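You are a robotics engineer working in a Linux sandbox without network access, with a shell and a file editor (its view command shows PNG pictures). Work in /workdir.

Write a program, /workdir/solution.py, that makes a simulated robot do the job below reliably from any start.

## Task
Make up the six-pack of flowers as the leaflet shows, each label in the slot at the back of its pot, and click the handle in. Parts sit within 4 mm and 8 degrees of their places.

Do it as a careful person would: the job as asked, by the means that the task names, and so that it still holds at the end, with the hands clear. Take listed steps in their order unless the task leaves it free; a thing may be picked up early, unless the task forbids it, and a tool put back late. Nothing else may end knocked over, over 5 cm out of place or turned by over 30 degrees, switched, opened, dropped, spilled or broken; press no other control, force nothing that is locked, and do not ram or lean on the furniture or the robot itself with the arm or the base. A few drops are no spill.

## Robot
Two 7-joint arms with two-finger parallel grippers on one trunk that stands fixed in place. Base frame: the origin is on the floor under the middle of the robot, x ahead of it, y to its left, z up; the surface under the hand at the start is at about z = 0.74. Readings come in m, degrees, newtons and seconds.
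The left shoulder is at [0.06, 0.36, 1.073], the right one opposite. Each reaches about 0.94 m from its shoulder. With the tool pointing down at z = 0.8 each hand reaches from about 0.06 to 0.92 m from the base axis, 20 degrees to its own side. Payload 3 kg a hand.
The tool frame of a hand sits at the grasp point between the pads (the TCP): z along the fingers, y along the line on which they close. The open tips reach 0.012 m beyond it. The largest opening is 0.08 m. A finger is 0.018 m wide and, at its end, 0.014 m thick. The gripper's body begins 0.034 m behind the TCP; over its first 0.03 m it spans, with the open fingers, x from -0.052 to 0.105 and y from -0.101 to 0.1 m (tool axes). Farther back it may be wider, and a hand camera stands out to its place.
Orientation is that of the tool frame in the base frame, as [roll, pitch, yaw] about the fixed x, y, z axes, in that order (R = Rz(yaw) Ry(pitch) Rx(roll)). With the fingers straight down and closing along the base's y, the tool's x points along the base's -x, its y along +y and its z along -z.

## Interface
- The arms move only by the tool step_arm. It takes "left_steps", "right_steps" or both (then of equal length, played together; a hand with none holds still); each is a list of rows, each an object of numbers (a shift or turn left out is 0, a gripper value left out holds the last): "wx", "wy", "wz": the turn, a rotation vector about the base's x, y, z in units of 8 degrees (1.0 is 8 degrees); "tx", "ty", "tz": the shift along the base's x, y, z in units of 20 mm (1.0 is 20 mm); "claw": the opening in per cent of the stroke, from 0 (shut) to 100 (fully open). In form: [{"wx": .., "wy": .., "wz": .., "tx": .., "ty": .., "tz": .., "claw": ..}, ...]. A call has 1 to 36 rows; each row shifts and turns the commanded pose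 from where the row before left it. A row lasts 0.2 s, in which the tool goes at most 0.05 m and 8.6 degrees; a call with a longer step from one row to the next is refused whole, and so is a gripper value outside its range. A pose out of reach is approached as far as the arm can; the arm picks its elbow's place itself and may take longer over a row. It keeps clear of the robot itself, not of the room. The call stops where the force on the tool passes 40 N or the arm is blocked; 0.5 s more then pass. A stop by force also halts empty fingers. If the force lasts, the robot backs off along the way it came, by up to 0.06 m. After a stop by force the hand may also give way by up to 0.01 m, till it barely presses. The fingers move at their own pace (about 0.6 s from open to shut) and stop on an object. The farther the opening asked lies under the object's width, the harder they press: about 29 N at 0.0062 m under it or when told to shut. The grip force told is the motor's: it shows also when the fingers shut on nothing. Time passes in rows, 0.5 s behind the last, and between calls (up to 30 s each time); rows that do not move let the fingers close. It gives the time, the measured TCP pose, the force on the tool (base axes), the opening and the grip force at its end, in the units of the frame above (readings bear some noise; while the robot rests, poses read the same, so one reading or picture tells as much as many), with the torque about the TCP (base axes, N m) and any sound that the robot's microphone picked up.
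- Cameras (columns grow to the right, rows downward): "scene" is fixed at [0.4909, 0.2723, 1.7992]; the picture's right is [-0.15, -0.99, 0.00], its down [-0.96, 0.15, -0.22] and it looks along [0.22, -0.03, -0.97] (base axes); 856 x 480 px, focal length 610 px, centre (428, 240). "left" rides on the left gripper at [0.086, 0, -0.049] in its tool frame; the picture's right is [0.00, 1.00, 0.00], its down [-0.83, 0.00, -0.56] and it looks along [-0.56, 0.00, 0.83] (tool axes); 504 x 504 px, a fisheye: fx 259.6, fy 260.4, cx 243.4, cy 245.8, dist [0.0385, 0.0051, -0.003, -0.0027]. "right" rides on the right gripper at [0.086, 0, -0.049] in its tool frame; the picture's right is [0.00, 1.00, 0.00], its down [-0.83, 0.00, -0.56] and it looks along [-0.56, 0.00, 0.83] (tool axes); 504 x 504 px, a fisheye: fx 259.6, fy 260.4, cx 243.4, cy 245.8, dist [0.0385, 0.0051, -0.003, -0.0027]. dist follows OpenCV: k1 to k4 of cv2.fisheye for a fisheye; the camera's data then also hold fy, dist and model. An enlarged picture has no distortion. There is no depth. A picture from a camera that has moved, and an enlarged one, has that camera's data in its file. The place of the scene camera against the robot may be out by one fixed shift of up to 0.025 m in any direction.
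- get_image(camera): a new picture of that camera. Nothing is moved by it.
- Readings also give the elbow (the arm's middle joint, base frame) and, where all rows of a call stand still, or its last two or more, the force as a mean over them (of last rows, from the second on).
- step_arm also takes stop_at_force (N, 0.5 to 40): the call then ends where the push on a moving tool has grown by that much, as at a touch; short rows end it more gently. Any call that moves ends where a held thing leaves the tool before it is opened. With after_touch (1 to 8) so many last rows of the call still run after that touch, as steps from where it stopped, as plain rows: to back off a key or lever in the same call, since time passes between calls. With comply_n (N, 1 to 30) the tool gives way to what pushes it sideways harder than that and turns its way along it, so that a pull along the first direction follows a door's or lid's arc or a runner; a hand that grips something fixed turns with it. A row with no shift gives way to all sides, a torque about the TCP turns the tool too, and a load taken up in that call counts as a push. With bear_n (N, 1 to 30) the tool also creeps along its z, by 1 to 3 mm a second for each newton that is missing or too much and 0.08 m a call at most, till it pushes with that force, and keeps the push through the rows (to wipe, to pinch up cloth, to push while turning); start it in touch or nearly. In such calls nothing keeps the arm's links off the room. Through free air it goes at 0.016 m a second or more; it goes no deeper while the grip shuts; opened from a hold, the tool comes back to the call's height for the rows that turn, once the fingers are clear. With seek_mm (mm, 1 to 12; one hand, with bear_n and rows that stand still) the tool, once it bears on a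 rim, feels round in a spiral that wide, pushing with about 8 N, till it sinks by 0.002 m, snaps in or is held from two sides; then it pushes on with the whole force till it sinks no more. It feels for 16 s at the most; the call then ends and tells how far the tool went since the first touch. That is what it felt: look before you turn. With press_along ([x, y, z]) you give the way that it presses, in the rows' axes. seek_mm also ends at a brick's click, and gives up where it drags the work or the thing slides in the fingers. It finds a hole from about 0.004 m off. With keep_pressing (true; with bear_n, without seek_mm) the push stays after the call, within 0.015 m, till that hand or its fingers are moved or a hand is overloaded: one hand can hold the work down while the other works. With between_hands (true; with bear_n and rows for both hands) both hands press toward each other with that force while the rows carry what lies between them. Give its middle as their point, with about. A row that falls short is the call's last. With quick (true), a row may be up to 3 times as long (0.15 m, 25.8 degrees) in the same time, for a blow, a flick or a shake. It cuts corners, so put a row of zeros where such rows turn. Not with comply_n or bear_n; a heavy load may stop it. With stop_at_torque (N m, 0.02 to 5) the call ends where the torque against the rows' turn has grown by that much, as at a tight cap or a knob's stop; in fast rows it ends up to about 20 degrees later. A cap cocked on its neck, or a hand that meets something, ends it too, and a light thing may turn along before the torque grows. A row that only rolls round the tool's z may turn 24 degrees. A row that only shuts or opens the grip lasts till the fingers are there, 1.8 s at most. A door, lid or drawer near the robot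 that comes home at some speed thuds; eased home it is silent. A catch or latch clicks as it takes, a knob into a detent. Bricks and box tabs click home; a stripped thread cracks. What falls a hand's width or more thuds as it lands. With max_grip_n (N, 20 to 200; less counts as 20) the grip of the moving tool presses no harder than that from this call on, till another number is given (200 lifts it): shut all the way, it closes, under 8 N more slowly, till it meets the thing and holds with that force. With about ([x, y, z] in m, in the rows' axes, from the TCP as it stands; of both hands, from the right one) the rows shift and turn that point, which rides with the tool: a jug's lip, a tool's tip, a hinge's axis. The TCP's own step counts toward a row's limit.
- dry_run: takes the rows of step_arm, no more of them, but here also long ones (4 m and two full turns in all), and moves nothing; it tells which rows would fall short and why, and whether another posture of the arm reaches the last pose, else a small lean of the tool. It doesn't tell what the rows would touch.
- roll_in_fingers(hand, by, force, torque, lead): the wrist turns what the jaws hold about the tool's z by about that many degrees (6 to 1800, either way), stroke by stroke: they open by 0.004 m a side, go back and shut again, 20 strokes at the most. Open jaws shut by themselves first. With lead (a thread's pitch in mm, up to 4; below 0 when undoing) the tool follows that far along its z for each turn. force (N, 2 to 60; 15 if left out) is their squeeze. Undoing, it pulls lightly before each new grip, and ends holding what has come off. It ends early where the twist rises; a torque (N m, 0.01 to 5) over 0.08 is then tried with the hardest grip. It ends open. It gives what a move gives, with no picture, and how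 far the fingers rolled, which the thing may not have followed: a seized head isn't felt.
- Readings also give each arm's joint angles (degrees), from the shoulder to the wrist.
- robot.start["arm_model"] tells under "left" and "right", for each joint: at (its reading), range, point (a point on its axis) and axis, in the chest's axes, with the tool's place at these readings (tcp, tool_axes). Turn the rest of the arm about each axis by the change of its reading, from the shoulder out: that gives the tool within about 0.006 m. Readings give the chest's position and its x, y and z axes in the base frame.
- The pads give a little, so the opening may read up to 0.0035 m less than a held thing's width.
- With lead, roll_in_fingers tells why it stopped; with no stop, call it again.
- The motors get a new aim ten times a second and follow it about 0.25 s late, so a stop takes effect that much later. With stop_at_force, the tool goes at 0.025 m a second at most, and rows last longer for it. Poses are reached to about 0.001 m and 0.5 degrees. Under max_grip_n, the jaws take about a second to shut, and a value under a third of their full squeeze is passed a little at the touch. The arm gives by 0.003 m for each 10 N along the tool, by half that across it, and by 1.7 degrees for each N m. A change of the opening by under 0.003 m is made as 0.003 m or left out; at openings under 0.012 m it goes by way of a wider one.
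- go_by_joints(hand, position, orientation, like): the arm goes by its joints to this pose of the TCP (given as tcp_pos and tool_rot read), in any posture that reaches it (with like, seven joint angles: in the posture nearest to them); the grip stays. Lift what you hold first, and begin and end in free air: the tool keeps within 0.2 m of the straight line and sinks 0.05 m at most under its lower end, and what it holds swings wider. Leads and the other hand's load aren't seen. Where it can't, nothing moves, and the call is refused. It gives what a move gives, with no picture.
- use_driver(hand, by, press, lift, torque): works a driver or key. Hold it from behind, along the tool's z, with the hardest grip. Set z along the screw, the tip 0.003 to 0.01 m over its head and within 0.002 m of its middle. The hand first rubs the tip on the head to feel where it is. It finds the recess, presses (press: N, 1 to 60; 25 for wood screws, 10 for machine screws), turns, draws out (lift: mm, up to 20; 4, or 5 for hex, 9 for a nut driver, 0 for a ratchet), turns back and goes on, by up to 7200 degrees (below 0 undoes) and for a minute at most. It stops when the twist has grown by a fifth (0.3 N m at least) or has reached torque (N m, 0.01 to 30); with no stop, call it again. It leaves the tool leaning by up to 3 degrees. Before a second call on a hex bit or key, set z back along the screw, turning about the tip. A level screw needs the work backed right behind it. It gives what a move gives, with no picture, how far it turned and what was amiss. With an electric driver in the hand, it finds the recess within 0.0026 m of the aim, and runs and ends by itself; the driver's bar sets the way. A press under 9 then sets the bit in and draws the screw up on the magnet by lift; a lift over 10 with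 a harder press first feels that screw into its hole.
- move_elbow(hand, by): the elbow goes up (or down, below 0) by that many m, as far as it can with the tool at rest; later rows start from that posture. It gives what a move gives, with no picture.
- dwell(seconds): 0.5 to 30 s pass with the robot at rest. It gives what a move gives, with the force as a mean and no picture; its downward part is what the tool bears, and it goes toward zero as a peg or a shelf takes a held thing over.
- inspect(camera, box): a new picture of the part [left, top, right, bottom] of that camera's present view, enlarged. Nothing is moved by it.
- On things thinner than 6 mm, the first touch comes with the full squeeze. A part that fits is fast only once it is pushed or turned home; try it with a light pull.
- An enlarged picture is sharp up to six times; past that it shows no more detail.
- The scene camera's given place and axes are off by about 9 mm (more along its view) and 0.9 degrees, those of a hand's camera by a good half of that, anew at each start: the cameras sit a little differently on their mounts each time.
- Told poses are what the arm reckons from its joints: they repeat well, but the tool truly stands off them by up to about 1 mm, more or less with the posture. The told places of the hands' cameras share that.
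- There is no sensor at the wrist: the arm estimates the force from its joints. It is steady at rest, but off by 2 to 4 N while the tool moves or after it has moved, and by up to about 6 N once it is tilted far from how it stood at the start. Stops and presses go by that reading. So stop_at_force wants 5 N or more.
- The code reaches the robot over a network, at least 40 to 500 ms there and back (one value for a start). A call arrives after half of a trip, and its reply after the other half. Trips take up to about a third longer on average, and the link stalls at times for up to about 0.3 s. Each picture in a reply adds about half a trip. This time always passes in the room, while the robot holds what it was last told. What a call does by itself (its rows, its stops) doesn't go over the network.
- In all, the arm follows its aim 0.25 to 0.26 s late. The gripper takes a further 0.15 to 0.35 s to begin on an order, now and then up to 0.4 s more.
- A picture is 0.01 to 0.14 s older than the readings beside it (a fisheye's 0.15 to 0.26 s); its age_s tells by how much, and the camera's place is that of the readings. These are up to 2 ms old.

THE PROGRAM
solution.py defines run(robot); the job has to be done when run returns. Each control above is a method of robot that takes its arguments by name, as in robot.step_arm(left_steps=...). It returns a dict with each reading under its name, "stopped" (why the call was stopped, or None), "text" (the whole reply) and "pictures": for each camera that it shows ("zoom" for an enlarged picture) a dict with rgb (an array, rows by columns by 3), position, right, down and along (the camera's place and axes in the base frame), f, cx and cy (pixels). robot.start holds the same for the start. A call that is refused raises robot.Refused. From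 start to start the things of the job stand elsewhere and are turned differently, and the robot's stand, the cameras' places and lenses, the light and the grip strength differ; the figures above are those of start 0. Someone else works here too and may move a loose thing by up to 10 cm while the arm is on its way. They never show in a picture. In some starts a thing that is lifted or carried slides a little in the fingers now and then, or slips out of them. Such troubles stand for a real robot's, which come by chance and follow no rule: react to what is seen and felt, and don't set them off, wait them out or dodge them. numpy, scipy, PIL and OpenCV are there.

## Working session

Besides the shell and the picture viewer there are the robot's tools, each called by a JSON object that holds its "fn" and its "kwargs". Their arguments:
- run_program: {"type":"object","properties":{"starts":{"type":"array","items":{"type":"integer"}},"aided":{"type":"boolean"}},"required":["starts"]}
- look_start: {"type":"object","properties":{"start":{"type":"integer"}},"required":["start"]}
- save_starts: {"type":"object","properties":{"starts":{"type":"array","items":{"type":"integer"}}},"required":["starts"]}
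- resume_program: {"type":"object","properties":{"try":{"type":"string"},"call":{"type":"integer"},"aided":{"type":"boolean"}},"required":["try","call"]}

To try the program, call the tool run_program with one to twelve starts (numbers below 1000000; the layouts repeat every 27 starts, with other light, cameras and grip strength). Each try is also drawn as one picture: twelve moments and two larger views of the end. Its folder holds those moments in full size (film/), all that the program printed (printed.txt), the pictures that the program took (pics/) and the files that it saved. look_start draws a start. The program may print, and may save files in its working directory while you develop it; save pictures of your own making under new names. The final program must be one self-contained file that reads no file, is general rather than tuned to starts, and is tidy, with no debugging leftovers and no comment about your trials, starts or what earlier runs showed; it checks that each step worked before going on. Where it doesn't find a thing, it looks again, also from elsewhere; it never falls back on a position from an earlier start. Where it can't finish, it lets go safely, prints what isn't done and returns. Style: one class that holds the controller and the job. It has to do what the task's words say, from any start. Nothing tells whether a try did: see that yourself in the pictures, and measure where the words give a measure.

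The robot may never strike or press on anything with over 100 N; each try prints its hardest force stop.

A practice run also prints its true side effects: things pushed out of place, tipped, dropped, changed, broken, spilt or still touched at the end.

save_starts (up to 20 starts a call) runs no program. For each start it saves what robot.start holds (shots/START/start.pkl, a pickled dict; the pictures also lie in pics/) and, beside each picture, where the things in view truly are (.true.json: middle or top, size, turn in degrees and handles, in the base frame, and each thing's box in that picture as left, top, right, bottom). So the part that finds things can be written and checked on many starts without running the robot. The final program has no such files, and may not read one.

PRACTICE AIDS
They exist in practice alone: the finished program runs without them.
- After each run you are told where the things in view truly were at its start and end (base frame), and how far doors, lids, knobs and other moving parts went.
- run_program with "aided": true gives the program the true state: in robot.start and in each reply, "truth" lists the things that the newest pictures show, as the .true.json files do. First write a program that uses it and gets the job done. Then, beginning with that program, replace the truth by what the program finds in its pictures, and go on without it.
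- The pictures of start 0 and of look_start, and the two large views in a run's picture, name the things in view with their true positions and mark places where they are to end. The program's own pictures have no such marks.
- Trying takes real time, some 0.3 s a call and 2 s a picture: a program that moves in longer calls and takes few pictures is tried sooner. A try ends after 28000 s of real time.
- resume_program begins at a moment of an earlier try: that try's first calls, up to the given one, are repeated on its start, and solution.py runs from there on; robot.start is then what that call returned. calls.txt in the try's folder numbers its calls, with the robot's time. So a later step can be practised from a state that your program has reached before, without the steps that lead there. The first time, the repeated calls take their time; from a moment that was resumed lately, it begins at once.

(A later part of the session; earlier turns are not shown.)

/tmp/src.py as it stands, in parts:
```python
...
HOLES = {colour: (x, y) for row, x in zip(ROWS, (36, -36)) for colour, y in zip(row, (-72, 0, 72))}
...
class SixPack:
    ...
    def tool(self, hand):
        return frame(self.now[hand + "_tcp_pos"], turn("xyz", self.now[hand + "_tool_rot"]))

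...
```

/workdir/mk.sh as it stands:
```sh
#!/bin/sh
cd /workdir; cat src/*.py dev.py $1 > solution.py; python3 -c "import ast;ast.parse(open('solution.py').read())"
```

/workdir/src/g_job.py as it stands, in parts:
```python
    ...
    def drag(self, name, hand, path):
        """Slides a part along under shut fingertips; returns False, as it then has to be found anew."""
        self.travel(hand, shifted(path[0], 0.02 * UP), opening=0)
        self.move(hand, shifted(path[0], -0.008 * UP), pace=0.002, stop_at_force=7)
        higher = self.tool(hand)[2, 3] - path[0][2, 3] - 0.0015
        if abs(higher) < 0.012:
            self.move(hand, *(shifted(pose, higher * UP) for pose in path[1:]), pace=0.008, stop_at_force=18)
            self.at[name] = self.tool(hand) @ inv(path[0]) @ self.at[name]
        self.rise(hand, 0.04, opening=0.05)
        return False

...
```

```bash
cd /workdir && cat src/d_arm.py src/e_plan.py
```

```text
class SixPack:
    """The controller of both arms and the job.

    A step that can't be finished raises RuntimeError.
    A move in which a hand loses its load, or meets something that it wasn't feeling for, raises InterruptedError.
    """

    def __init__(self, robot):
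        self.robot = robot
        self.now = dict(robot.start)
        self.lens = {hand: robot.start["pictures"][hand] for hand in SIDE}
        self.mount = {hand: inv(self.tool(hand)) @ self.camera_pose(self.lens[hand]) for hand in SIDE}
        self.fix = {hand: np.eye(4) for hand in SIDE}  # a camera's true place against its told one
        self.white = {}                                # the table's colour in each camera
        self.at = {}                                   # where things are
        self.held = {}                                 # what a hand holds, and its pose in the tool's axes
        self.span = {}                                 # how wide that is between the pads
        self.taken_from = {}                           # where a hand took what it holds
        self.origin = {}                               # where each part was first taken
        self.disproved = {}                            # where a close look has shown that a pot doesn't stand
        self.misses = []                               # the tool's poses where taking a fallen pot has just failed
        self.stray = set()                             # the parts that have slipped out of a hand
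        self.ground = []                               # spots of the table where a pot may be set aside
        self.slots = {}                                # each label's place in the block
        self.done = []
        self.working = None
        self.chance = np.random.default_rng(0)

    # Moving

    def tool(self, hand):
        return frame(self.now[hand + "_tcp_pos"], turn("xyz", self.now[hand + "_tool_rot"]))

    def width(self, hand):
        return self.now[hand + "_grip_width"]

    def lost_load(self, hand):
        return hand in self.held and ("left the tool" in str(self.now["stopped"])
                                      or self.width(hand) < max(0.65 * self.span[hand] - 0.002, SHUT))

    def play(self, hand, rows, **options):
        self.now.update(self.robot.step_arm(**{hand + "_steps": rows}, **options))
        return not self.now["stopped"]

    def move(self, hand, *goals, pace=0.035, opening=None, **options):
        """Goes through poses on straight lines; tells whether the last was reached."""
        path = [self.tool(hand)]
        for goal in goals:
            path += between(hand, path[-1], goal, pace)
        steps = [np.r_[(b[:3, 3] - a[:3, 3]) / 0.02, rotvec(b[:3, :3] @ a[:3, :3].T) / 8]
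                 for a, b in zip(path, path[1:])]
        rows = [dict(zip(("tx", "ty", "tz", "wx", "wy", "wz"), step.tolist())) for step in steps] + [{}]
        if opening is not None:
            rows[0]["claw"] = opening / 0.0008
        played = all(self.play(hand, rows[k:k + 36], **options) for k in range(0, len(rows), 36))
        bumped = "stop_at_force" not in options and (not played or norm(self.now[hand + "_force"]) > 20)
        if bumped or self.lost_load(hand):
            raise InterruptedError(f"the {hand} hand met something or lost its load")
        return played and near(goals[-1], self.tool(hand), 0.006, 3)

    def rise(self, hand, height, **options):
        return self.move(hand, shifted(self.tool(hand), height * UP), **options)

    def travel(self, hand, goal, height=0.92, **options):
        """Clears the other hand away, then crosses over to a pose."""
        if hand != self.working:
            self.park(OTHER[hand])
        self.working = hand
        return self.cross(hand, goal, height, **options)

    def cross(self, hand, goal, least_height, **options):
        """Rises till the hand and its load clear the things, crosses over and comes down to a pose."""
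        self.mend_posture(hand)
        start, points, bodies = self.tool(hand), self.obstacles(), [(np.eye(4), hand_body(0.08))]
        if hand in self.held:
            bodies.append((self.held[hand][1], BODIES[kind_of(self.held[hand][0])]))
        for height in np.arange(least_height, 1.07, 0.02):
            corners = start, raised(start, height), raised(goal, height), goal
            up, over, down = ([reachable(hand, pose) for pose in between(hand, a, b, 0.03)]
                              for a, b in zip(corners, corners[1:]))
            if all((clearances(pose @ offset, body, points) > 0.015).all()
                   for pose in up[-1:] + over for offset, body in bodies):
                break
        arrived = self.move(hand, *up, *over, *down[:-1], goal, pace=0.045, **options)
        return arrived or self.move(hand, goal, stop_at_force=10)

    def mend_posture(self, hand):
        """Keeps the upper arm leaning forward and the elbow up, so that the shoulder never comes to its end."""
        angles = self.now[hand + "_joint angles"]
        if angles[1] < 5:
            pose = reachable(hand, raised(self.tool(hand), 1.02))
            self.rise(hand, pose[2, 3] - self.tool(hand)[2, 3])
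            orientation = Rotation.from_matrix(pose[:3, :3]).as_euler("xyz", degrees=True)
            with suppress(self.robot.Refused):
                self.now.update(self.robot.go_by_joints(hand=hand, position=pose[:3, 3].tolist(),
                                                        orientation=orientation.tolist(),
                                                        like=[10, 15, 0, 110, 0, 60, angles[6]]))
        elif abs(angles[2]) > 40:
            self.rise(hand, max(0.94 - self.tool(hand)[2, 3], 0))
            self.now.update(self.robot.move_elbow(hand=hand, by=0.2))

    def park(self, hand):
        axes = self.tool(hand)[:3, :3] if hand in self.held else hand_axes(-140 * SIDE[hand], 10)
        home = reachable(hand, frame((0.64, 0.04 + 0.56 * SIDE[hand], 1.06 if hand in self.held else 0.98), axes))
        if gap(home, self.tool(hand)) > 0.02:
            self.cross(hand, home, 0.95)

    def claw(self, hand, opening, **options):
        self.play(hand, [{"claw": opening / 0.0008}], **options)
        return self.width(hand)

    def grasp(self, hand, name, pose, force, width=None, leeway=0.004, short=0.0):
        """Comes down on a part and shuts the fingers; backs off if the part isn't between them.

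        A touch that comes only a little short of the pose is taken for that of what the part lies on.
        """
        start, opening, width = self.tool(hand), self.width(hand), width or GRIP_WIDTHS[kind_of(name)]
        if self.move(hand, pose, stop_at_force=7) or gap(pose, self.tool(hand)) < short:
            if abs(self.claw(hand, 0, max_grip_n=force) - width) < leeway and self.width(hand) > SHUT:
                # The pads centre the part and square it to themselves.
                off = inv(self.tool(hand)) @ pose
                squared = frame(off[:3, 3] * (1, 0, 1), turn("y", rotvec(off[:3, :3])[1]))
                self.taken_from[hand], self.span[hand] = self.at.pop(name), width
                self.origin.setdefault(name, self.taken_from[hand])
                self.held[hand] = name, squared @ inv(pose) @ self.taken_from[hand]
                return True
            self.claw(hand, opening)
        self.move(hand, start, pace=0.015)
        return False

    def load(self, hand):
        """Where the thing in a hand is."""
        return self.tool(hand) @ self.held[hand][1]

    def tool_for(self, hand, place):
        """The tool's pose that puts the thing in a hand at a place."""
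        return place @ inv(self.held[hand][1])

    def release(self, hand, opening):
        self.claw(hand, opening)
        self.at[self.held[hand][0]] = self.load(hand)
        del self.held[hand]

    # Planning the pots' moves

    def obstacles(self, *but):
        skins = [carry(pose, SKINS[kind_of(name)]) for name, pose in self.at.items() if name not in but]
        return np.vstack([np.zeros((0, 3))] + skins)

    def seat(self, colour):
        return self.at["carrier"] @ flat(HOLES[colour][0] * MM, HOLES[colour][1] * MM, POT_SEAT)

    def label_seat(self, colour):
        return shifted(self.at[colour] @ SLOT, -SLOT_DEPTH * UP)

    def grip_costs(self, place, grips, fixed, pots=()):
        """What each hand's grips on a pot at a place cost: among the fixed things, and by each pot that may be near."""
        base, crowding = np.full((2, len(grips)), np.inf), np.zeros((len(pots), 2, len(grips)), np.float32)
        distances = np.array([gap(place, pot) for pot in pots])
        blooms = np.reshape([carry(pot, BLOOM) for pot in pots], (-1, 3))
        close = np.flatnonzero(distances < 0.22)
        points = np.reshape([carry(pots[k], SKINS["pot"]) for k in close], (-1, 3))
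        for g, (grip, cost) in enumerate(grips):
            grasp = place @ grip
            if grasp[2, 2] > -0.3 or cost == np.inf or min(shares := [stretch(hand, grasp) for hand in SIDE]) > 0.997:
                continue
            hand_boxes = hand_body(span(grip) + (0.009 if fallen(place) else 0.004))
            cost += 3 * abs(grasp[2, 1]) + 4 * sum(near(grasp, miss, 0.1, 20) for miss in self.misses)
            cost += tightness(min(clearances(grasp, hand_boxes, fixed).min(), headroom(grasp, hand_boxes) - 0.003))
            if np.isfinite(cost) and len(close):
                room = clearances(grasp, hand_boxes, points).reshape(len(close), -1).min(1)
                crowding[close, :, g] = tightness(room)[:, None]
            for h, hand in enumerate(SIDE):
                if np.isfinite(cost) and shares[h] <= 0.997:
                    balls = wrist_balls(hand, grasp)
                    nearest = min(cdist(balls, fixed).min(), balls[:, 2].min() - TABLE)
                    base[h, g] = cost + 40 * max(shares[h] - 0.985, 0) + brushing(nearest)
                    crowding[:, h, g] += brushing(cdist(balls, blooms).min(0) - 0.008)
        crowding[distances < 0.055] = np.inf
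        return base, crowding

    def free_spots(self):
        points = self.obstacles(*HOLES)[:, :2]
        return [flat(x, y, TABLE, 0.5 * np.degrees(np.arctan2(min(y - 0.36, 0), x)))
                for x, y in self.ground if norm(points - (x, y), axis=1).min() > 0.045]

    def plan_pots(self):
        """The cheapest found order of moves that fills the rows in turn, as far as that goes.

        Pots that stand in the way are set aside, and the right hand passes on those that the left can't reach.
        """
        loose = [colour for colour in HOLES if colour not in self.done]
        spots = self.free_spots()
        spots += [spot @ flat(0, 0, 0, 90 * quarters) for spot in spots[::3]
                  for quarters in {round(heading(self.at[colour]) / 90) for colour in loose} - {0}]
        places = [self.seat(colour) for colour in HOLES] + [self.at[colour] for colour in loose] + spots
        fixed, first_spot = self.obstacles(*HOLES), len(HOLES) + len(loose)
        base, crowding = map(np.array, zip(*[self.grip_costs(place, POT_GRIPS, fixed, places) for place in places]))
        spans = np.array([[gap(a, b) for a in places] for b in places])
        crowding[first_spot:][spans[first_spot:] < 0.08] = np.inf
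        crowding[:len(HOLES), :len(HOLES)] = 0
        base[:len(HOLES), 1], base[:len(HOLES), :, len(FRONT_GRIPS):] = np.inf, np.inf
        base[first_spot:] += np.array([near_edge(spot) for spot in places[first_spot:]])[:, None, None]
        known = {}

        def move_costs(k, state):
            """The costs of taking pot k to each place by each hand, and on from each place to its hole."""
            if (k, state) not in known:
                costs = base + crowding[:, state[:k] + state[k + 1:]].sum(1)
                there = 1 + spans[state[k], :, None] + (costs + costs[state[k]]).min(2)
                there[[p for p in range(first_spot) if p != k]] = np.inf
                known[k, state] = there, 1 + spans[k] + (costs + costs[k]).min((1, 2))
            return known[k, state]

        chance, best, stuck = self.chance, (PLAN_LIMIT * len(loose), None), set(loose)
        for attempt in range(4000):
            if attempt >= 800 and best[0] < PLAN_LIMIT:
                break
            state = tuple(len(HOLES) + loose.index(colour) if colour in loose else k for k, colour in enumerate(HOLES))
            total, moves, whim = 0.0, [], chance.choice([0.3, 1.0, 3.0])
            while left := [k for k in range(len(HOLES)) if state[k] != k]:
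                if total + len(left) >= min(best[0], PLAN_LIMIT):
                    break
                options = []
                for k in left:
                    there, onward = move_costs(k, state)
                    there = there.min(1)
                    if k // 3 == left[0] // 3:
                        through = (there + onward)[first_spot:]
                        options += [(there[k], k, k), (through.min(), k, first_spot + through.argmin())]
                    close = np.exp(-spans[[state[other] for other in left if other != k]] / 0.1).sum(0)
                    aside = (there + close + 2 * chance.random(len(there)))[first_spot:]
                    options.append((aside.min() + (4 if state[k] >= first_spot else 1), k, first_spot + aside.argmin()))
                _, k, place = min(options, key=lambda option: option[0] + chance.exponential(whim))
                costs = move_costs(k, state)[0][place]
                goal = None if place == k else places[place]
                moves.append(partial(self.move_pot, list(HOLES)[k], list(SIDE)[costs.argmin()], goal))
                total, state = total + costs.min(), state[:k] + (place,) + state[k + 1:]
                if total < PLAN_LIMIT:
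                    stuck.discard(list(HOLES)[k])
                if place == k and (score := total + PLAN_LIMIT * (len(left) - 1)) < best[0]:
                    best = score, moves[:]
        return self.plan_loosening(stuck) or best[1] or self.plan_loosening(loose)

    def best_carry(self, colour, hand, places):
        """The cheapest way for a hand to take a pot to one of some places (None for its hole), each with its cost.

        Returns the cost, the place, the grip as it is taken and the grip as it then holds the pot.
        """
        pot, fixed, h = self.at[colour], self.obstacles(colour), list(SIDE).index(hand)
        round_hole = self.obstacles(colour, *set(self.done) - {"deck"})
        choices = [(FRONT_GRIPS,) * 2] if places[0][0] is None else [(POT_GRIPS,) * 2, (ROUGH_GRIPS, SQUARE_GRIPS)]
        for grips, holds in choices[-1:] if fallen(pot) else choices:
            taking = self.grip_costs(pot, grips, fixed)[0][h].reshape(-1, len(holds))
            holds = [(grip, cost + taken) for (grip, cost), taken in zip(holds, taking.min(0))]
            costs = np.array([cost + (self.grip_costs(place, holds, fixed) if place is not None else
                                      self.grip_costs(self.seat(colour), holds, round_hole))[0][h]
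                              for place, cost in places])
            if np.isfinite(costs.min()):
                p, g = np.unravel_index(costs.argmin(), costs.shape)
                return costs.min(), places[p][0], grips[taking[:, g].argmin() * len(holds) + g][0], holds[g][0]
        return np.inf, None, None, None

    def roomy(self, colour, place):
        return clearances(place, BODIES["pot"], self.obstacles(colour)).min() > 0.019

    def spare_spots(self, colour):
        return [(spot, near_edge(spot) + 3 * gap(spot, self.at["carrier"]))
                for spot in self.free_spots() if self.roomy(colour, spot)]

    def carries(self, colour, places):
        """The ways, each a cost and a step, in which the hands can take a pot to one of some places."""
        ways = [(hand, *self.best_carry(colour, hand, places)) for hand in SIDE if places]
        return [(cost, partial(self.move_pot, colour, hand, place))
                for hand, cost, place, _, _ in ways if np.isfinite(cost)]

    def pushes(self, colour, way):
        """How shut fingertips can push a fallen pot along a way: each a cost, a step, a hand and its path."""
        pot, shut = self.at[colour], hand_body(0)
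        own, aims = carry(pot, SKINS["pot"]), ((30, 10), (30, 20), (50, 22), (50, 30))
        for hand, spin, lean, (z, lift) in product(SIDE, range(0, 360, 30), (0, 20, 40), aims):
            aim = carry(pot, (0, 0, z * MM)) + lift * MM * UP
            touch = frame(aim, hand_axes(spin, lean, bearing(hand, aim)))
            starts = (shifted(touch, -back * way) for back in np.arange(0.035, 0.07, 0.005))
            start = next((pose for pose in starts if clearances(pose, shut, own).min() > 0.004), None)
            if start is not None:
                yield (lift + lean) / 30, self.push, hand, [start, touch, shifted(touch, 0.025 * way)]

    def pulls(self, colour, way):
        """The same for fingertips that bear on the pot's upper wall, which they can do from farther off."""
        wall = max((self.at[colour] @ flat(0, 0, 0, quarter) for quarter in QUARTERS), key=lambda pose: pose[2, 0])
        for hand, lean, y, z in product(SIDE, (25, 40, 50), (-8, 0, 8), (10, 22, 34)):
            aim = carry(wall, np.array([19.2 + z / 10, y, z]) * MM)
            path = [shifted(fingertips_on(aim, bearing(hand, aim), lean), far * way) for far in (0, 0.03, 0.06)]
            yield 2 + 30 * (1 - wall[2, 0]) + (abs(y) + abs(z - 26)) / 20, partial(self.drag, colour), hand, path

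    def shoves(self, colour):
        """The ways, each a cost and a step, to push or pull a fallen pot to where it can be taken."""
        pot, fixed, shut, ways = self.at[colour], self.obstacles(colour), hand_body(0), []
        lying = flat(*(pot @ POT_MIDDLE)[:2, 3], TABLE, np.degrees(np.arctan2(pot[1, 2], pot[0, 2]))) @ LYING
        for way in ring((0, 0, 0), 1, 16):
            end = shifted(lying, 0.06 * way)
            room = min(clearances(shifted(pot, far * way), BODIES["pot"][:1], fixed).min() for far in (0.03, 0.06))
            outside, outside_then = cdist([lying[:2, 3], end[:2, 3]], self.ground).min(1)
            if outside_then > max(0.05, outside - 0.02) or room < 0.002:
                continue
            later = min(self.grip_costs(end, ROUGH_GRIPS, fixed)[0].min(), 20 + 50 * outside_then) + near_edge(end)
            past_plant = way @ pot[:3, 2] > -0.5
            for cost, step, hand, path in [*self.pulls(colour, way), *(self.pushes(colour, way) if past_plant else ())]:
                if all(stretch(hand, pose) < 0.997 for pose in path):
                    room = min(min(clearances(pose, shut, fixed).min(), headroom(pose, shut)) for pose in path)
                    wrist = min(cdist(wrist_balls(hand, pose), fixed).min() for pose in path)
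                    ways.append((later + cost + 2 * tightness(room - 0.002) + brushing(wrist),
                                 partial(step, hand, path)))
        return [way for way in ways if np.isfinite(way[0])]

    def plan_recovery(self, colour):
        """A plan of one step that stands a fallen pot up, lays or shoves it to a better place, or moves a neighbour."""
        spots, fixed = self.spare_spots(colour), self.obstacles(colour)
        ways = self.carries(colour, spots)
        if cheapest(ways)[0] >= 8:
            beds = []
            for (spot, cost), yaw in product(spots[::2], (180, 120, -120)):
                if self.roomy(colour, bed := spot @ flat(0, 0, 0, yaw) @ LYING):
                    raising = sum(self.grip_costs(end, SQUARE_GRIPS, fixed)[0] for end in (bed, spot)).min()
                    beds.append((bed, 3 + cost + raising))
            ways += self.carries(colour, beds)
        if cheapest(ways)[0] >= 14:
            ways += [(cost + 10, step) for cost, step in self.shoves(colour)]
            far = [(spot, 18 + cost) for spot, cost in spots if gap(spot, self.at[colour]) > 0.2]
            for other in set(HOLES) - {colour, *self.done}:
                if (distance := gap(self.at[other], self.at[colour])) < 0.17:
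                    ways += [(cost + 40 * distance, step) for cost, step in self.carries(other, far)]
        return [cheapest(ways)[1]] if ways else None

    def plan_loosening(self, loose):
        """A plan of one step that sets aside one of the pots that are too hemmed in for a square grip."""
        ways = []
        for colour in loose:
            if self.grip_costs(self.at[colour], FRONT_GRIPS, self.obstacles(colour))[0].min() > 4:
                ways += self.carries(colour, [(spot, cost) for spot, cost in self.spare_spots(colour)
                                              if min(gap(spot, self.at[other]) for other in HOLES) > 0.11])
        return [cheapest(ways)[1]] if ways else None

    # Planning for the other parts, once they have slipped out of the hand

    def pinches(self, name, pose, hands=SIDE, count=None):
        """The ways to pinch a part at a pose from above: each a cost, a hand, a grip and the part's width there."""
        points = self.obstacles(name)
        points = points[points[:, 2] > min(underside(name, pose)[2, 3] + 0.002, TABLE + 0.1)]
        return [(strain(hand, pose @ grip, width + 0.008, points) + 3 * abs((pose @ grip)[2, 1]), hand, grip, width)
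                for hand in hands for grip, width in PINCHES[kind_of(name)][:count]]

    def passing_pinch(self, name, pose):
        """The cheapest of the pinches from which the left hand can take a part over."""
        return cheapest(self.pinches(name, pose, ["right"], 2))

    def beds(self, name):
        """Where a part may lie flat so that the right hand can pinch it, each with a cost."""
        kind, points = kind_of(name), self.obstacles(name) * (1, 1, 0) + TABLE * UP
        poses = [flat(x, y, TABLE, yaw) @ FLAT[kind] for x, y in self.ground[::2] for yaw in range(0, 360, 45)]
        return [(pose, self.passing_pinch(name, pose)[0] + near_edge(underside(name, pose)))
                for pose in poses if clearances(pose, BODIES[kind], points).min() > 0.019]

    def drags(self, name):
        """The ways, each a cost and a step, to slide a flat label under shut fingertips to where it can be pinched."""
        under, points, ways = underside(name, self.at[name]), self.obstacles(name), []
        spot, points = flat(*under[:3, 3], heading(under)), points[points[:, 2] > under[2, 3] + 0.002]
        presses = [(cost + strain(hand, spot @ press, 0, points), hand, press)
                   for hand in SIDE for press, cost in PRESSES]
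        presses = sorted((press for press in presses if np.isfinite(press[0])), key=lambda press: press[0])[:40]
        for way, far, yaw in product(ring((0, 0, 0), 1, 12), (0.04, 0.08, 0.13), (0, 45, -45, 90, -90)):
            path = [shifted(spot @ flat(0, 0, 0, yaw * part ** 2), far * part * way) for part in np.linspace(0, 1, 5)]
            end = levelled(path[-1])
            if cdist([end[:2, 3]], self.ground).min() > 0.03:
                continue
            later = self.passing_pinch(name, end @ FLAT["label"])[0]
            for cost, hand, press in presses if later < 3 else []:
                if np.isfinite(passing := max(strain(hand, pose @ press, 0, points) for pose in path[1:])):
                    ways.append((cost + passing + later + near_edge(end) + 5 * far + abs(yaw) / 180,
                                 partial(self.drag, name, hand, [pose @ press for pose in path])))
                    break
        return ways

    def plan_regain(self, name, grips):
        """The next step toward the left hand holding a stray part by one of some grips."""
        pose, kind, points, ways = self.at[name], kind_of(name), self.obstacles(name, "empty deck"), []
        for turned, grip in product((pose, pose @ HALF_TURN), grips):
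            step = partial(self.take_stray, name, "left", turned, grip)
            if kind == "deck":
                ways.append((-turned[1, 1], step))
            elif headroom(turned @ grip, hand_body(0.035)) > 0.002:
                ways.append((strain("left", turned @ grip, GRIP_WIDTHS[kind] + 0.016, points), step))
        if kind != "deck":
            cost, _, grip, width = self.passing_pinch(name, pose)
            ways.append((cost + 2, partial(self.pass_stray, name, grip, width, grips[0])))
        if cheapest(ways)[0] > 6:
            beds = self.beds(name)
            for cost, hand, grip, width in sorted(self.pinches(name, pose), key=lambda way: way[0])[:8]:
                ways += [(cost + 6 + later + gap(bed, pose) + strain(hand, bed @ grip, width, points),
                          partial(self.lay_stray, name, hand, grip, width, bed)) for bed, later in beds if cost < 8]
        if kind == "label" and cheapest(ways)[0] > 4:
            ways += [(cost + 4, step) for cost, step in self.drags(name)]
        cost, step = cheapest(ways)
        if cost == np.inf:
            raise RuntimeError(f"the {name} has slipped to where the fingers don't get at it")
        return step

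    def meeting(self, name, grip):
        """Where the right hand holds its load out to the left one, and that pose the way round that suits a grip."""
        kind, points, ways = kind_of(name), self.obstacles(), []
        for (x, y), tilt, yaw in product(self.ground[::2], (35, 50), (60, 90, 120)):
            pose = flat(x, y, TABLE + 0.1, yaw) @ frame(rotation=turn("y", -tilt)) @ FLAT[kind]
            right = self.tool_for("right", pose)
            holding = strain("right", right, 0.03, points) + 20 * near_edge(underside(name, pose)) + abs(yaw - 90) / 60
            if holding < 9 and clearances(pose, BODIES[kind], points).min() > 0.019:
                for turned in (pose, pose @ HALF_TURN):
                    left = turned @ grip
                    reach = max(stretch("right", right), stretch("left", left))
                    ways.append((holding + strain("left", left, 0.04, points) + reach + left[2, 2], (pose, turned)))
        cost, poses = cheapest(ways)
        if cost == np.inf:
            raise RuntimeError(f"the {name} can't be passed from hand to hand")
        return poses
```

```bash
cd /workdir && cat src/f_look.py; cat ex4.py; cat sm.py tr.sh f.sh
```

```text
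    # Looking

    @staticmethod
    def camera_pose(picture):
        axes = np.column_stack([picture["right"], picture["down"], picture["along"]])
        return frame(picture["position"], Rotation.from_matrix(axes).as_matrix())

    def look(self, hand, points, detail=2.5):
        """An enlarged picture of some points by a hand's camera, of at most so many pixels a millimetre."""
        lens = self.lens[hand]
        local = carry(inv(self.tool(hand) @ self.mount[hand] @ self.fix[hand]), points)
        rays = local[:, :2] / np.maximum(local[:, 2:], 0.6 * norm(local, axis=1, keepdims=True))
        matrix = np.array([[lens["f"], 0, lens["cx"]], [0, lens["fy"], lens["cy"]], [0, 0, 1]])
        pixels = cv2.fisheye.distortPoints(rays[None], matrix, np.array(lens["dist"], float))[0]
        size = np.array(lens["rgb"].shape[1::-1])
        box = np.r_[np.clip(pixels.min(0) - 3, 0, size - 20), np.clip(pixels.max(0) + 3, 20, size)]
        picture = self.robot.inspect(camera=hand, box=box.tolist())["pictures"]["zoom"]
        scale = min(1.0, detail / MM * norm(local.mean(0)) / picture["f"])
        image = cv2.resize(picture["rgb"].astype(np.float32), None, fx=scale, fy=scale, interpolation=cv2.INTER_AREA)
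        image = cv2.GaussianBlur(image, (0, 0), 0.8)
        poses = {**self.at, **{name: self.load(side) for side, (name, _) in self.held.items()}}
        bodies = {name: (pose, BODIES[kind_of(name)]) for name, pose in poses.items()}
        bodies[hand] = self.tool(hand), np.delete(hand_body(self.width(hand)), CAMERA_BOX, 0)
        bodies[OTHER[hand]] = self.tool(OTHER[hand]), hand_body(self.width(OTHER[hand]))
        if hand not in self.white:
            self.white[hand] = table_white(image)
        told = self.camera_pose(picture)
        return {"hand": hand, "told": told, "pose": told @ self.fix[hand], "f": scale * picture["f"], "image": image,
                "centre": scale * np.array([picture["cx"], picture["cy"]]) - 0.5,
                "white": self.white[hand], "bodies": bodies}

    def stance(self, hand, target, distance, axes):
        """The pose of a tool with given axes whose camera points at a target from a distance."""
        camera = frame(rotation=axes) @ self.mount[hand]
        return reachable(hand, frame(target - distance * camera[:3, 2] - camera[:3, 3], axes))

    def view_from(self, hand, target, radius, distance, spin=180, lean=30, detail=2.5):
        self.travel(hand, self.stance(hand, target, distance, hand_axes(spin, lean)), 0.97)
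        return self.look(hand, ring(target, radius), detail)

    def edges_of(self, name):
        """For fit: the edges of a part that a view shows."""
        joined = {"carrier": ["deck"] * ("deck" in self.done), "deck": ["carrier", "empty deck"],
                  "block": ["block labels"] + [colour + " label" for colour in self.slots],
                  "handle": ["handle stand"], "slot": name.split()[:1], "label": name.split()[:1], "pot": []}
        own = [name, *joined[kind_of(name)]]

        def shape(view, pose):
            edges = EDGES[kind_of(name)](view, pose)
            if name == "carrier" and "deck" in self.done:
                edges = np.vstack([edges, placed(flat(0, 0, DECK_SEAT), DECK_HOLES)])
            points = carry(pose, edges[:, :3])
            others = [body for other, body in view["bodies"].items() if other not in own]
            edges = edges[inside(view, project(view, points)) & ~hidden(view, points, others)]
            return edges if len(edges) >= 10 else edges[:0]
        return shape

    def fits(self, views, name, guesses, slack, pivot=np.eye(4), reaches=REACHES):
        """The fits of a part to some views from some guesses, the best first; slack is about a pivot on the part."""
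        edges, held, fits = self.edges_of(name), name in dict(self.held.values()), []

        def shape(view, pose):
            return placed(inv(pivot), edges(view, pose @ inv(pivot)))

        for guess in guesses:
            pose, share = fit(views, shape, guess @ pivot, slack, reaches)
            fits.append((pose @ inv(pivot), share * (held or coloured_like(views[0], name, pose @ inv(pivot)))))
        return sorted(fits, key=lambda found: -found[1])

    def match(self, views, name, guesses, slack, pivot=np.eye(4), least=LEAST_SHARE, reaches=REACHES):
        """The pose of a part's best fit, or None if too few of its edges are met."""
        pose, share = self.fits(views, name, guesses, slack, pivot, reaches)[0]
        return self.fits(views, name, [pose], slack, pivot, (3, 2))[0][0] if share >= least[kind_of(name)] else None

    def sight(self, view, name, radius):
        """A part that stands within a radius of where it is taken to be, or None; notes its pose."""
        edges, slack = (POT_RIM, LEVEL) if name in HOLES else SCANS[name][::2]
        known = self.at[name]
        if name in HOLES and fallen(known):
            guesses = [known] + [shifted(known, by) for by in ring((0, 0, 0), radius / 2, 8)]
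            seen = self.match([view], name, guesses, LEVEL, inv(known) @ frame(known[:3, 3]))
            out_of_sight = not len(self.edges_of(name)(view, known))
            return known if out_of_sight or near(known, seen, 0.007, 9) else None
        guesses = scan(view, edges, known[:3, 3], radius, heading(known) + np.arange(-9, 10, 3), 0.001, 1)
        return self.note(name, self.match([view], name, [known] + guesses, slack))

    def note(self, name, pose):
        """Notes where a part was seen, and with it what it carries."""
        if pose is not None:
            if name == "carrier":
                pose = levelled(pose)
                self.at.update({part: pose @ inv(self.at[name]) @ self.at[part] for part in self.done})
            if name in HOLES and not fallen(pose):
                sunk = min(gap(pose, self.seat(hole)) for hole in HOLES) < 0.012
                pose = flat(*pose[:2, 3], TABLE + POT_SEAT * sunk, heading(pose))
            if name == "block":
                self.at.update({colour + " label": pose @ slot for colour, slot in self.slots.items()})
                if "block labels" in self.at or name not in self.at:
                    self.at["block labels"] = pose
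            if name == "handle":
                self.at["handle stand"] = pose
            self.at[name] = pose
        return pose

    def find_carrier(self, view, centre, radius):
        """The carrier in a picture of a camera whose own place isn't yet known well."""
        guesses = [guess for lift in (-0.01, 0, 0.01)
                   for guess in scan(view, CARRIER, np.r_[centre[:2], TABLE + lift], radius, YAWS, keep=2)]
        return self.match([view], "carrier", guesses, (0.01, 0.01, 0.01, 0.04, 0.04, 0.05), least=SURE_SHARE)

    def views_round(self, hand, target, radius, distance, detail, missing):
        return [without(self.view_from(hand, target, radius, distance, spin * SIDE[hand], lean, detail), missing)
                for spin, lean in ((0, 0), (-90, 0), (180, 30))]

    def match_tumbled(self, views, name, guesses, pivot, least):
        """The best fit of a part that may lie any way, or None; the better fits are shaken and fitted again.

        A pose in which most of the part would be hidden counts for less, and one under the table for nothing.
        """
        def in_sight(pose):
            if headroom(pose, BODIES[kind_of(name)]) < -0.012:
                return 0.0
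            counts = [(len(self.edges_of(name)(view, pose)), len(EDGES[kind_of(name)](view, pose))) for view in views]
            return min(np.divide(*np.sum(counts, axis=0)) / 0.6, 1)

        for keep, reaches in ((15, WIDE_REACHES), (6, REACHES), (1, REACHES)):
            fits = self.fits(views, name, guesses, TUMBLED, pivot, reaches)[:60]
            best = sorted(((pose, share * in_sight(pose)) for pose, share in fits), key=lambda found: -found[1])[:keep]
            guesses = [pose @ pivot @ nudge(self.chance.normal(0, (0.005,) * 3 + (0.12,) * 3) * (k > 0)) @ inv(pivot)
                       for pose, _ in best for k in range(120 // keep)]
        return best[0][0] if best[0][1] >= least else None

    def find_fallen(self, view, missing, centre, radius):
        """A pot that lies or leans within a radius of a centre, or None: a black patch, seen again from three sides."""
        front = min(x for x, _ in self.ground) - 0.04
        blackness, spot = black_patch([without(view, missing)], centre, radius, 0.03, front)
        if blackness < 0.62:
            return None
        views = self.views_round(view["hand"], spot, 0.11, 0.28, 1.0, missing)
        patches = [black_patch(views, spot, 0.07, height, front) for height in np.arange(0.025, 0.1, 0.005)]
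        guesses = [flat(*patches[0][1][:2], TABLE, yaw) @ LYING for yaw in range(0, 360, 15)]
        pot = self.match(views, "any pot", guesses, LEVEL, inv(LYING), {"pot": 0.72}, WIDE_REACHES)
        if pot is not None:
            return pot
        middle = max(patches, key=lambda patch: patch[0])[1]
        guesses = [frame(middle + 0.012 * (k % 3 - 1) * UP, axes) @ inv(POT_MIDDLE)
                   for k, axes in enumerate(Rotation.random(300, self.chance).as_matrix())]
        return self.match_tumbled(views, "any pot", guesses, POT_MIDDLE, 0.58)

    def spot_stray(self, views, name, centre, radius):
        """A part that lies or leans within a radius of a centre, or None."""
        kind = kind_of(name)
        yaws, cell = (range(0, 360, 8), 0.002) if kind == "label" else (range(0, 360, 4), 0.004)
        guesses = [guess @ FLAT[kind] for view, lift in product(views, LIFTS[kind])
                   for guess in scan(view, flat_outline(name), centre + lift * UP, radius, yaws, cell, 4)]
        if kind == "label":
            slots = [self.at["block"] @ slot for slot in BLOCK_SLOTS] + [self.label_seat(name.split()[0])]
            guesses += [guess @ frame((0, 0, 0.055), turn("y", -45)) @ flat(0, 0, -0.055) for guess in guesses]
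            guesses += [slot @ frame((0, 0, z), turn("x", lean))
                        for slot, z, lean in product(slots, (0, 0.008), (-22, 0, 22))]
        if kind == "handle":
            guesses += [guess for view in views for guess in scan(view, HANDLE_TOP, centre, radius, YAWS, 0.004)]
        return self.match_tumbled(views, name, guesses, inv(FLAT[kind]), STRAY_SHARE[kind])

    def find_stray(self, name):
        """Looks for a part that has slipped out of the hand, where it was lost and round about, and notes its pose."""
        kind = kind_of(name)
        last, radius = underside(name, self.at.pop(name))[:2, 3], 0.11 if kind == "label" else 0.19
        for offset in ((0, 0), (0.6, 0), (-0.5, -1.2), (-0.5, 1.2), (0.8, -1.2), (0.8, 1.2), (-1, 0), (1.4, 0)):
            centre = np.r_[last + radius * np.array(offset), TABLE]
            hand = "left" if centre[1] > -0.1 else "right"
            views = self.views_round(hand, centre, 1.4 * radius, 0.1 + 1.7 * radius, 0.18 / radius, [])
            pose = self.spot_stray(views, name, centre, radius)
            if pose is not None:
                size = 0.05 if kind == "label" else 0.16
                views = self.views_round(hand, underside(name, pose)[:3, 3], size, 0.14 + size, 0.15 / size, [])
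                pose = self.match_tumbled(views, name, [pose], inv(FLAT[kind]), STRAY_SHARE[kind])
            if pose is not None:
                # Either face may lie on top.
                over = frame((0, 0, 0.004), turn("x", 180)) if kind == "deck" else HALF_TURN
                pose = pose if underside(name, pose)[2, 2] > 0 else pose @ over
                level = levelled(underside(name, pose))
                if near(level, underside(name, pose), 0.003, 12):
                    pose = self.fits(views, name, [level @ FLAT[kind]], LEVEL, inv(FLAT[kind]))[0][0]
                self.at[name] = pose
                return
        raise RuntimeError(f"the {name} slipped out of the hand and was not found again")

    def calibrate(self, hand, stances):
        """Works out how a hand's camera sits on its mount, from pictures of the carrier in several stances."""
        sightings = []
        for spin, lean in stances:
            centre = self.at["carrier"][:3, 3]
            view = self.view_from(hand, centre + SOCKET_TOP * UP, 0.16, 0.3, spin, lean)
            seen = self.find_carrier(view, centre, 0.04)
            if seen is None:
                return False
            sightings.append((view["told"], inv(seen) @ view["pose"]))
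        known = self.at["carrier"]

        def misses(values):
            rows = [values[:6] / 0.007, values[6:] / ((1, 1, 1) if hand == "left" else (0.0005, 0.0005, 0.002))]
            for told, camera in sightings:
                error = inv(told @ nudge(values[:6])) @ carrier(values) @ camera
                rows += [error[:3, 3] / 0.0006, rotvec(error[:3, :3]) / 0.12]
            return np.concatenate(rows)

        def carrier(values):
            return flat(*known[:2, 3] + values[6:8], TABLE, heading(known) + np.degrees(values[8]))

        result = least_squares(misses, np.zeros(9), x_scale=0.01)
        if abs(result.fun[9:]).max() > 6:
            return False
        self.fix[hand] = nudge(result.x[:6])
        if hand == "left":
            self.at["carrier"] = carrier(result.x)
        return True

    def find_pots(self, view, centre, radius):
        """The pots that stand within a radius of a centre, by their flowers' colours.

        From afar a lying pot may pass for a standing one, so a pose that has been disproved doesn't count.
        """
        guesses = scan(view, POT_RIM, np.r_[centre[:2], TABLE], radius, np.arange(-45, 45, 6), keep=14)
        fits = [fit([view], self.edges_of("any pot"), guess, LEVEL) for guess in guesses]
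        found, carrier = {}, carry(self.at["carrier"], SKINS["carrier"])
        for pose, share in sorted(fits, key=lambda found: found[1]):
            colour = flower_on(view, pose) if share > SURE_SHARE["pot"] else None
            if colour is None or (gap(self.at.get(colour, pose), pose) > 0.3 and share < 0.6):
                continue
            in_hole = min(gap(pose, self.seat(hole)) for hole in HOLES) < 0.008
            if in_hole or (clearances(pose, BODIES["pot"][:1] * 0.7, carrier) > 0).all():
                facing = heading(self.at.get(colour, np.eye(4)))
                found[colour] = pose @ flat(0, 0, 0, 90 * round((facing - heading(pose)) / 90))
        return {colour: pose for colour, pose in found.items() if not near(pose, self.disproved.get(colour), 0.015, 20)}

    def note_parts(self, view, names, centre, radius):
        """Finds parts within a radius of a centre and notes where they are; returns the names of those not found."""
        view = without(view, names)
        found = self.find_pots(view, centre, radius) if set(names) & set(HOLES) else {}
        for name in set(names) & set(SCANS):
            edges, lift, slack = SCANS[name]
            guesses = scan(view, edges, np.r_[centre[:2], TABLE + lift], radius, YAWS, keep=5)
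            found[name] = self.match([view], name, guesses, slack, least=SURE_SHARE)
        missing = [name for name in names if self.note(name, found.get(name)) is None]
        while lost := set(missing) & set(HOLES) & set(self.at):
            view["bodies"].update({name: (self.at[name], BODIES[kind_of(name)]) for name in set(names) - set(missing)})
            if (pot := self.find_fallen(view, missing, centre, radius)) is None:
                break
            colour = min(lost, key=lambda name: gap(self.at[name], pot))
            self.note(colour, pot)
            missing.remove(colour)
        return missing

    def search(self, names, centre):
        """Looks for parts round a centre, where they last were, then all over the table; returns the first view."""
        stances = [(None, 180, 30), (None, 160, 25), (None, -90, 0), (None, 180, 30)]
        stances += [(y, 180, 30) for y in sorted((-0.3, -0.1, 0.1, 0.3, 0.5), key=lambda y: abs(y - centre[1]))]
        views = []
        for y, spin, lean in stances:
            if y is not None:
                centre = 0.74, y
            elif views and names[0] in self.at:
                centre = self.at[names[0]][:2, 3]
            hand = "left" if centre[1] > 0.04 else "right"
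            hand, distance = OTHER[hand] if hand in self.held else hand, 0.36 if views else 0.46
            target = np.r_[centre[:2], TABLE]
            views.append(self.view_from(hand, target, 0.65 * distance, distance, spin * SIDE[hand], lean))
            names = self.note_parts(views[-1], names, centre, 0.56 * distance)
            if not names:
                return views[0]
        raise RuntimeError("not found: " + ", ".join(names))

    def turn_of_pot(self, view, colour):
        """Turns a pot's noted pose by quarters till its slot is where the picture shows it; tells if it was seen."""
        for quarter in QUARTERS:
            pot = self.at[colour] @ flat(0, 0, 0, quarter)
            if near(pot @ SLOT, self.match([view], colour + " slot", [pot @ SLOT], SLOT_SLACK), 0.003, 6):
                self.at[colour] = pot
                return True
        return False
def drop_on_way(s,hand,goal,rng,height=0.92,lo=0.0):
    a=s.tool(hand); path=[a]
    for g in (raised(a,height),raised(goal,height),goal): path+=between(hand,path[-1],reachable(hand,g),0.045)
    k=int(rng.uniform(lo,1)*(len(path)-3))
    steps=[np.r_[(b[:3,3]-a[:3,3])/0.02,rotvec(b[:3,:3]@a[:3,:3].T)/8] for a,b in zip(path,path[1:])]
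    rows=[dict(zip(("tx","ty","tz","wx","wy","wz"),st.tolist())) for st in steps][:k+3]
    rows[k]['claw']=(s.width(hand)+0.008)/0.0008; s.play(hand,rows[:36]); say('DROP',s.held[hand][0],s.load(hand))
def hook(s,names):
    rng=np.random.default_rng(int(s.now['right_tcp_pos'][0]*1e5+s.now['right_tcp_pos'][1]*1e4)+globals().get('SEED',0)); travel=SixPack.travel
    def t(self,hand,goal,height=0.92,**k):
        if hand in self.held and self.held[hand][0] in names and hand=='left':
            names.remove(self.held[hand][0]); self.park('right'); self.working=hand; drop_on_way(self,hand,goal,rng,height); truth(self,self.held[hand][0]); self.now['stopped']='left the tool'; raise InterruptedError(hand)
        return travel(self,hand,goal,height,**k)
    SixPack.travel=t
def tolerant(s,name,step):
    try: s.persist(name,step)
    except RuntimeError as e:
        say('Error',repr(e)); truth(s,name)
        for h in list(s.held): s.put_down(h)
def experiment(s):
    hook(s,{'deck','red label','pink label','handle'})
    s.get_bearings(); s.persist("deck", s.lay_deck); s.set_pots(); s.read_labels()
    for c in HOLES: tolerant(s,c+' label',lambda: s.set_label(c))
    tolerant(s,'handle',s.fit_handle)
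    for h in SIDE: s.park(h)
# summary of runs: sm.py prefix
import sys,glob,re
for d in sorted(glob.glob(f'/workdir/runs/{sys.argv[1]}*'),key=lambda d:int(d.split('start')[-1])):
    L=open(d+'/trace.txt').read().split('\n'); print('==',d.split('/')[-1],L[-2][:4],L[-2].split('clock')[-1])
    seen_search=0
    for i,l in enumerate(L):
        k=0
        if '> search' in l: seen_search+=1; k=seen_search>2
        if any(w in l for w in('False','Error','TEXT','SLIP','SHORT','  File')) or (' None ' in l and 'match' in l): k=1
        if 'heard: snap' in l or 'SHORT' in l and ' w 0.040' in l or 'slot None' in l and 'take_pot' in [x for x in L[:i] if '> ' in x][-1]: k=0
        if 'STOP' in l:
            e=re.search(r'err \[(.*?)\]',l)[1].split(); k=not(3<float(e[2])<13 and 'touch' in l and float(re.search(r' w (\S+)',l)[1])>.01)
        if 'HELD' in l:
            e=list(map(float,re.search(r'\[(.*?)\]',l)[1].split())); t=re.search(r'tilt (\S+) believed (\S+)',l); k=max(map(abs,e))>2.6 or abs(float(t[1].replace('None','0'))-float(t[2]))>2.4
        if 'TRUE' in l and not any('release' in x or 'claw' in x for x in L[max(i-3,0):i]): k=1
        if k: print(re.sub(' +',' ',l)[:int(sys.argv[2]) if len(sys.argv)>2 else 135])
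#!/bin/sh
# compact trace of a run
grep -v "match v\|match_tumbled\|move_elbow" /workdir/runs/$1/trace.txt | sed 's/  */ /g; s/(left hand)//; s/(right hand)//; s/; the commanded.*//' | cut -c1-${2:-150}
#!/bin/sh
awk -v a=$2 -v b=$3 '$1>=a && $1<=b' /workdir/runs/$1/trace.txt | sed -E 's/ +/ /g; s/([0-9]{2,})\.[0-9]\b/\1/g' | cut -c1-${4:-150}
```

```bash
cd /workdir && grep -n "def near_edge" -A8 src/c_parts.py; grep -n "def fingertips_on" -A10 src/c_parts.py; cat drop4.py; cat drop2.py; cat sd.py
```

```text
159:def near_edge(spot):
160-    """The cost of setting a pot down near the table's front edge, counted in moves."""
161-    return 8 * max(0.69 - spot[0, 3], 0)
162-
163-
164-def lean_and_spin(hand, pose):
165-    """A tool's orientation as a lean (rotation vector) after a spin, counted about the middle of the wrist's range."""
166-    axis = np.cross(-UP, pose[:3, 2])
167-    lean = axis / max(norm(axis), 1e-9) * np.arccos(np.clip(-pose[2, 2], -1, 1))
297:def fingertips_on(point, toward, lean):
298-    """The pose of a shut hand that leans toward a heading and touches a point from above."""
299-    return flat(*point, toward) @ frame(rotation=hand_axes(180, lean)) @ flat(0.009 * np.sign(lean), 0, -0.012)
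300-
301-
302-PINCHES = {kind: pinch_grips(kind) for kind in FLAT}
303-# The fingertips on a flat label, from the spot under it, with their costs.
304-PRESSES = [(fingertips_on((x * MM, 0, 0.0016), spin, lean), abs(x / 20) + abs(lean / 40) + abs(spin % 180 / 90 - 1))
305-           for x, spin, lean in product((0, 20, -20), range(0, 360, 30), (0, 20, 40, -20))]
306-
307-
def experiment(s):
    rng=np.random.default_rng(int(s.tool('right')[0,3]*1e5)); dropped=set(); put=SixPack.put_pot
    def put_pot(self,colour,hand,place):
        if colour not in dropped and not fallen(self.taken_from[hand]):
            dropped.add(colour)
            goal=self.seat(colour) if place is None else place
            a=raised(self.tool(hand),0.92); b=raised(self.tool_for(hand,goal),0.92)
            path=between(hand,a,b,0.01); p=path[int(rng.random()**1.5*len(path))]
            az=rng.random()*6.283; p=frame(p[:3,3],Rotation.from_rotvec(np.radians(rng.uniform(14,26))*np.array([np.cos(az),np.sin(az),0])).as_matrix()@p[:3,:3])
            self.move(hand,reachable(hand,a),reachable(hand,p)); say('DROP',colour,self.load(hand))
            self.now['stopped']='left the tool'; raise InterruptedError(hand)
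        return put(self,colour,hand,place)
    SixPack.put_pot=put_pot
    s.get_bearings(); s.persist("deck", s.lay_deck); s.set_pots()
GIVE_UP=True
_pr=SixPack.plan_recovery; _seen=set()
def _plan(self,colour):
    if colour not in _seen:
        _seen.add(colour)
        ways=[(c+20*(norm(w.args[-1][-1][:3,3]-SHOULDER[w.args[-2]])-norm(w.args[-1][0][:3,3]-SHOULDER[w.args[-2]]))-3*w.args[-1][0][2,2],w) for c,w in self.shoves(colour) if len(w.args)==3]
        if ways: return [cheapest(ways)[1]]
    return _pr(self,colour)
SixPack.plan_recovery=_plan
def experiment(s):
    rng=np.random.default_rng(int(s.tool('right')[0,3]*1e5)); dropped=set(); put=SixPack.put_pot
    def put_pot(self,colour,hand,place):
        if colour not in dropped and not fallen(self.taken_from[hand]):
            dropped.add(colour)
            goal=self.seat(colour) if place is None else place
            a=raised(self.tool(hand),0.92); b=raised(self.tool_for(hand,goal),0.92)
            path=between(hand,a,b,0.01); p=path[int(rng.random()**1.5*len(path))]
            az=rng.random()*6.283; p=frame(p[:3,3],Rotation.from_rotvec(np.radians(rng.uniform(14,26))*np.array([np.cos(az),np.sin(az),0])).as_matrix()@p[:3,:3])
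            self.move(hand,reachable(hand,a),reachable(hand,p)); say('DROP',colour,self.load(hand))
            self.now['stopped']='left the tool'; raise InterruptedError(hand)
        return put(self,colour,hand,place)
    SixPack.put_pot=put_pot
    s.get_bearings(); s.persist("deck", s.lay_deck); s.set_pots()
GIVE_UP=True
# drop-test summary: sd.py prefix [width]
import sys,glob,re
for d in sorted(glob.glob(f'/workdir/runs/{sys.argv[1]}*'),key=lambda d:int(d.split('start')[-1])):
    L=open(d+'/trace.txt').read().split('\n'); print('==',d.split('/')[-1],L[-2][:4],L[-2].split('clock')[-1]); on=False; last=''
    for l in L:
        l=re.sub(' +',' ',l); l=re.sub(r'(-?\d+)\.\d\b',r'\1',l); k=False
        if 'DROP' in l or 'SLIP' in l: on=True; l=l.split('[')[0]; k=True
        if 'plan_pots' in l: k='None'==l.split('-> ')[-1].strip()
        if 'TRUE' in l and 'tilt 0' not in l: k=True; l=l.split(' was')[0]
        if on and any(w in l for w in('plan_recovery','False','Error','  File','find_fallen -> [','plan_loos','> push','> drag')): k=True
        if on and 'STOP' in l:
            e=re.search(r'err \[(.*?)\]',l)[1].split(); k=not(3<float(e[2])<13 and 'touch' in l); l=l.split(' F ')[0]
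        if 'claw' in l and re.search(r' 0 -> (\S+)',l) and on: k=abs(float(l.split('-> ')[1])-.0517)>.002
        if k and l[4:]!=last: print(l[:int(sys.argv[2]) if len(sys.argv)>2 else 110]); last=l[4:]
```

```bash
cd /workdir && cp -r src src_old8 && python3 - <<'E'
import re
p='src/g_job.py'; s=open(p).read()
s=s.replace("higher = self.tool(hand)[2, 3] - path[0][2, 3] - 0.0015","higher = self.tool(hand)[2, 3] - path[0][2, 3] - (0.0028 if name in HOLES else 0.0015)")
open(p,'w').write(s)
E
python3 lint.py; ./mk.sh
```

```text
unused ['run'] []
no method set()
1882 lines; triple blanks 0
```

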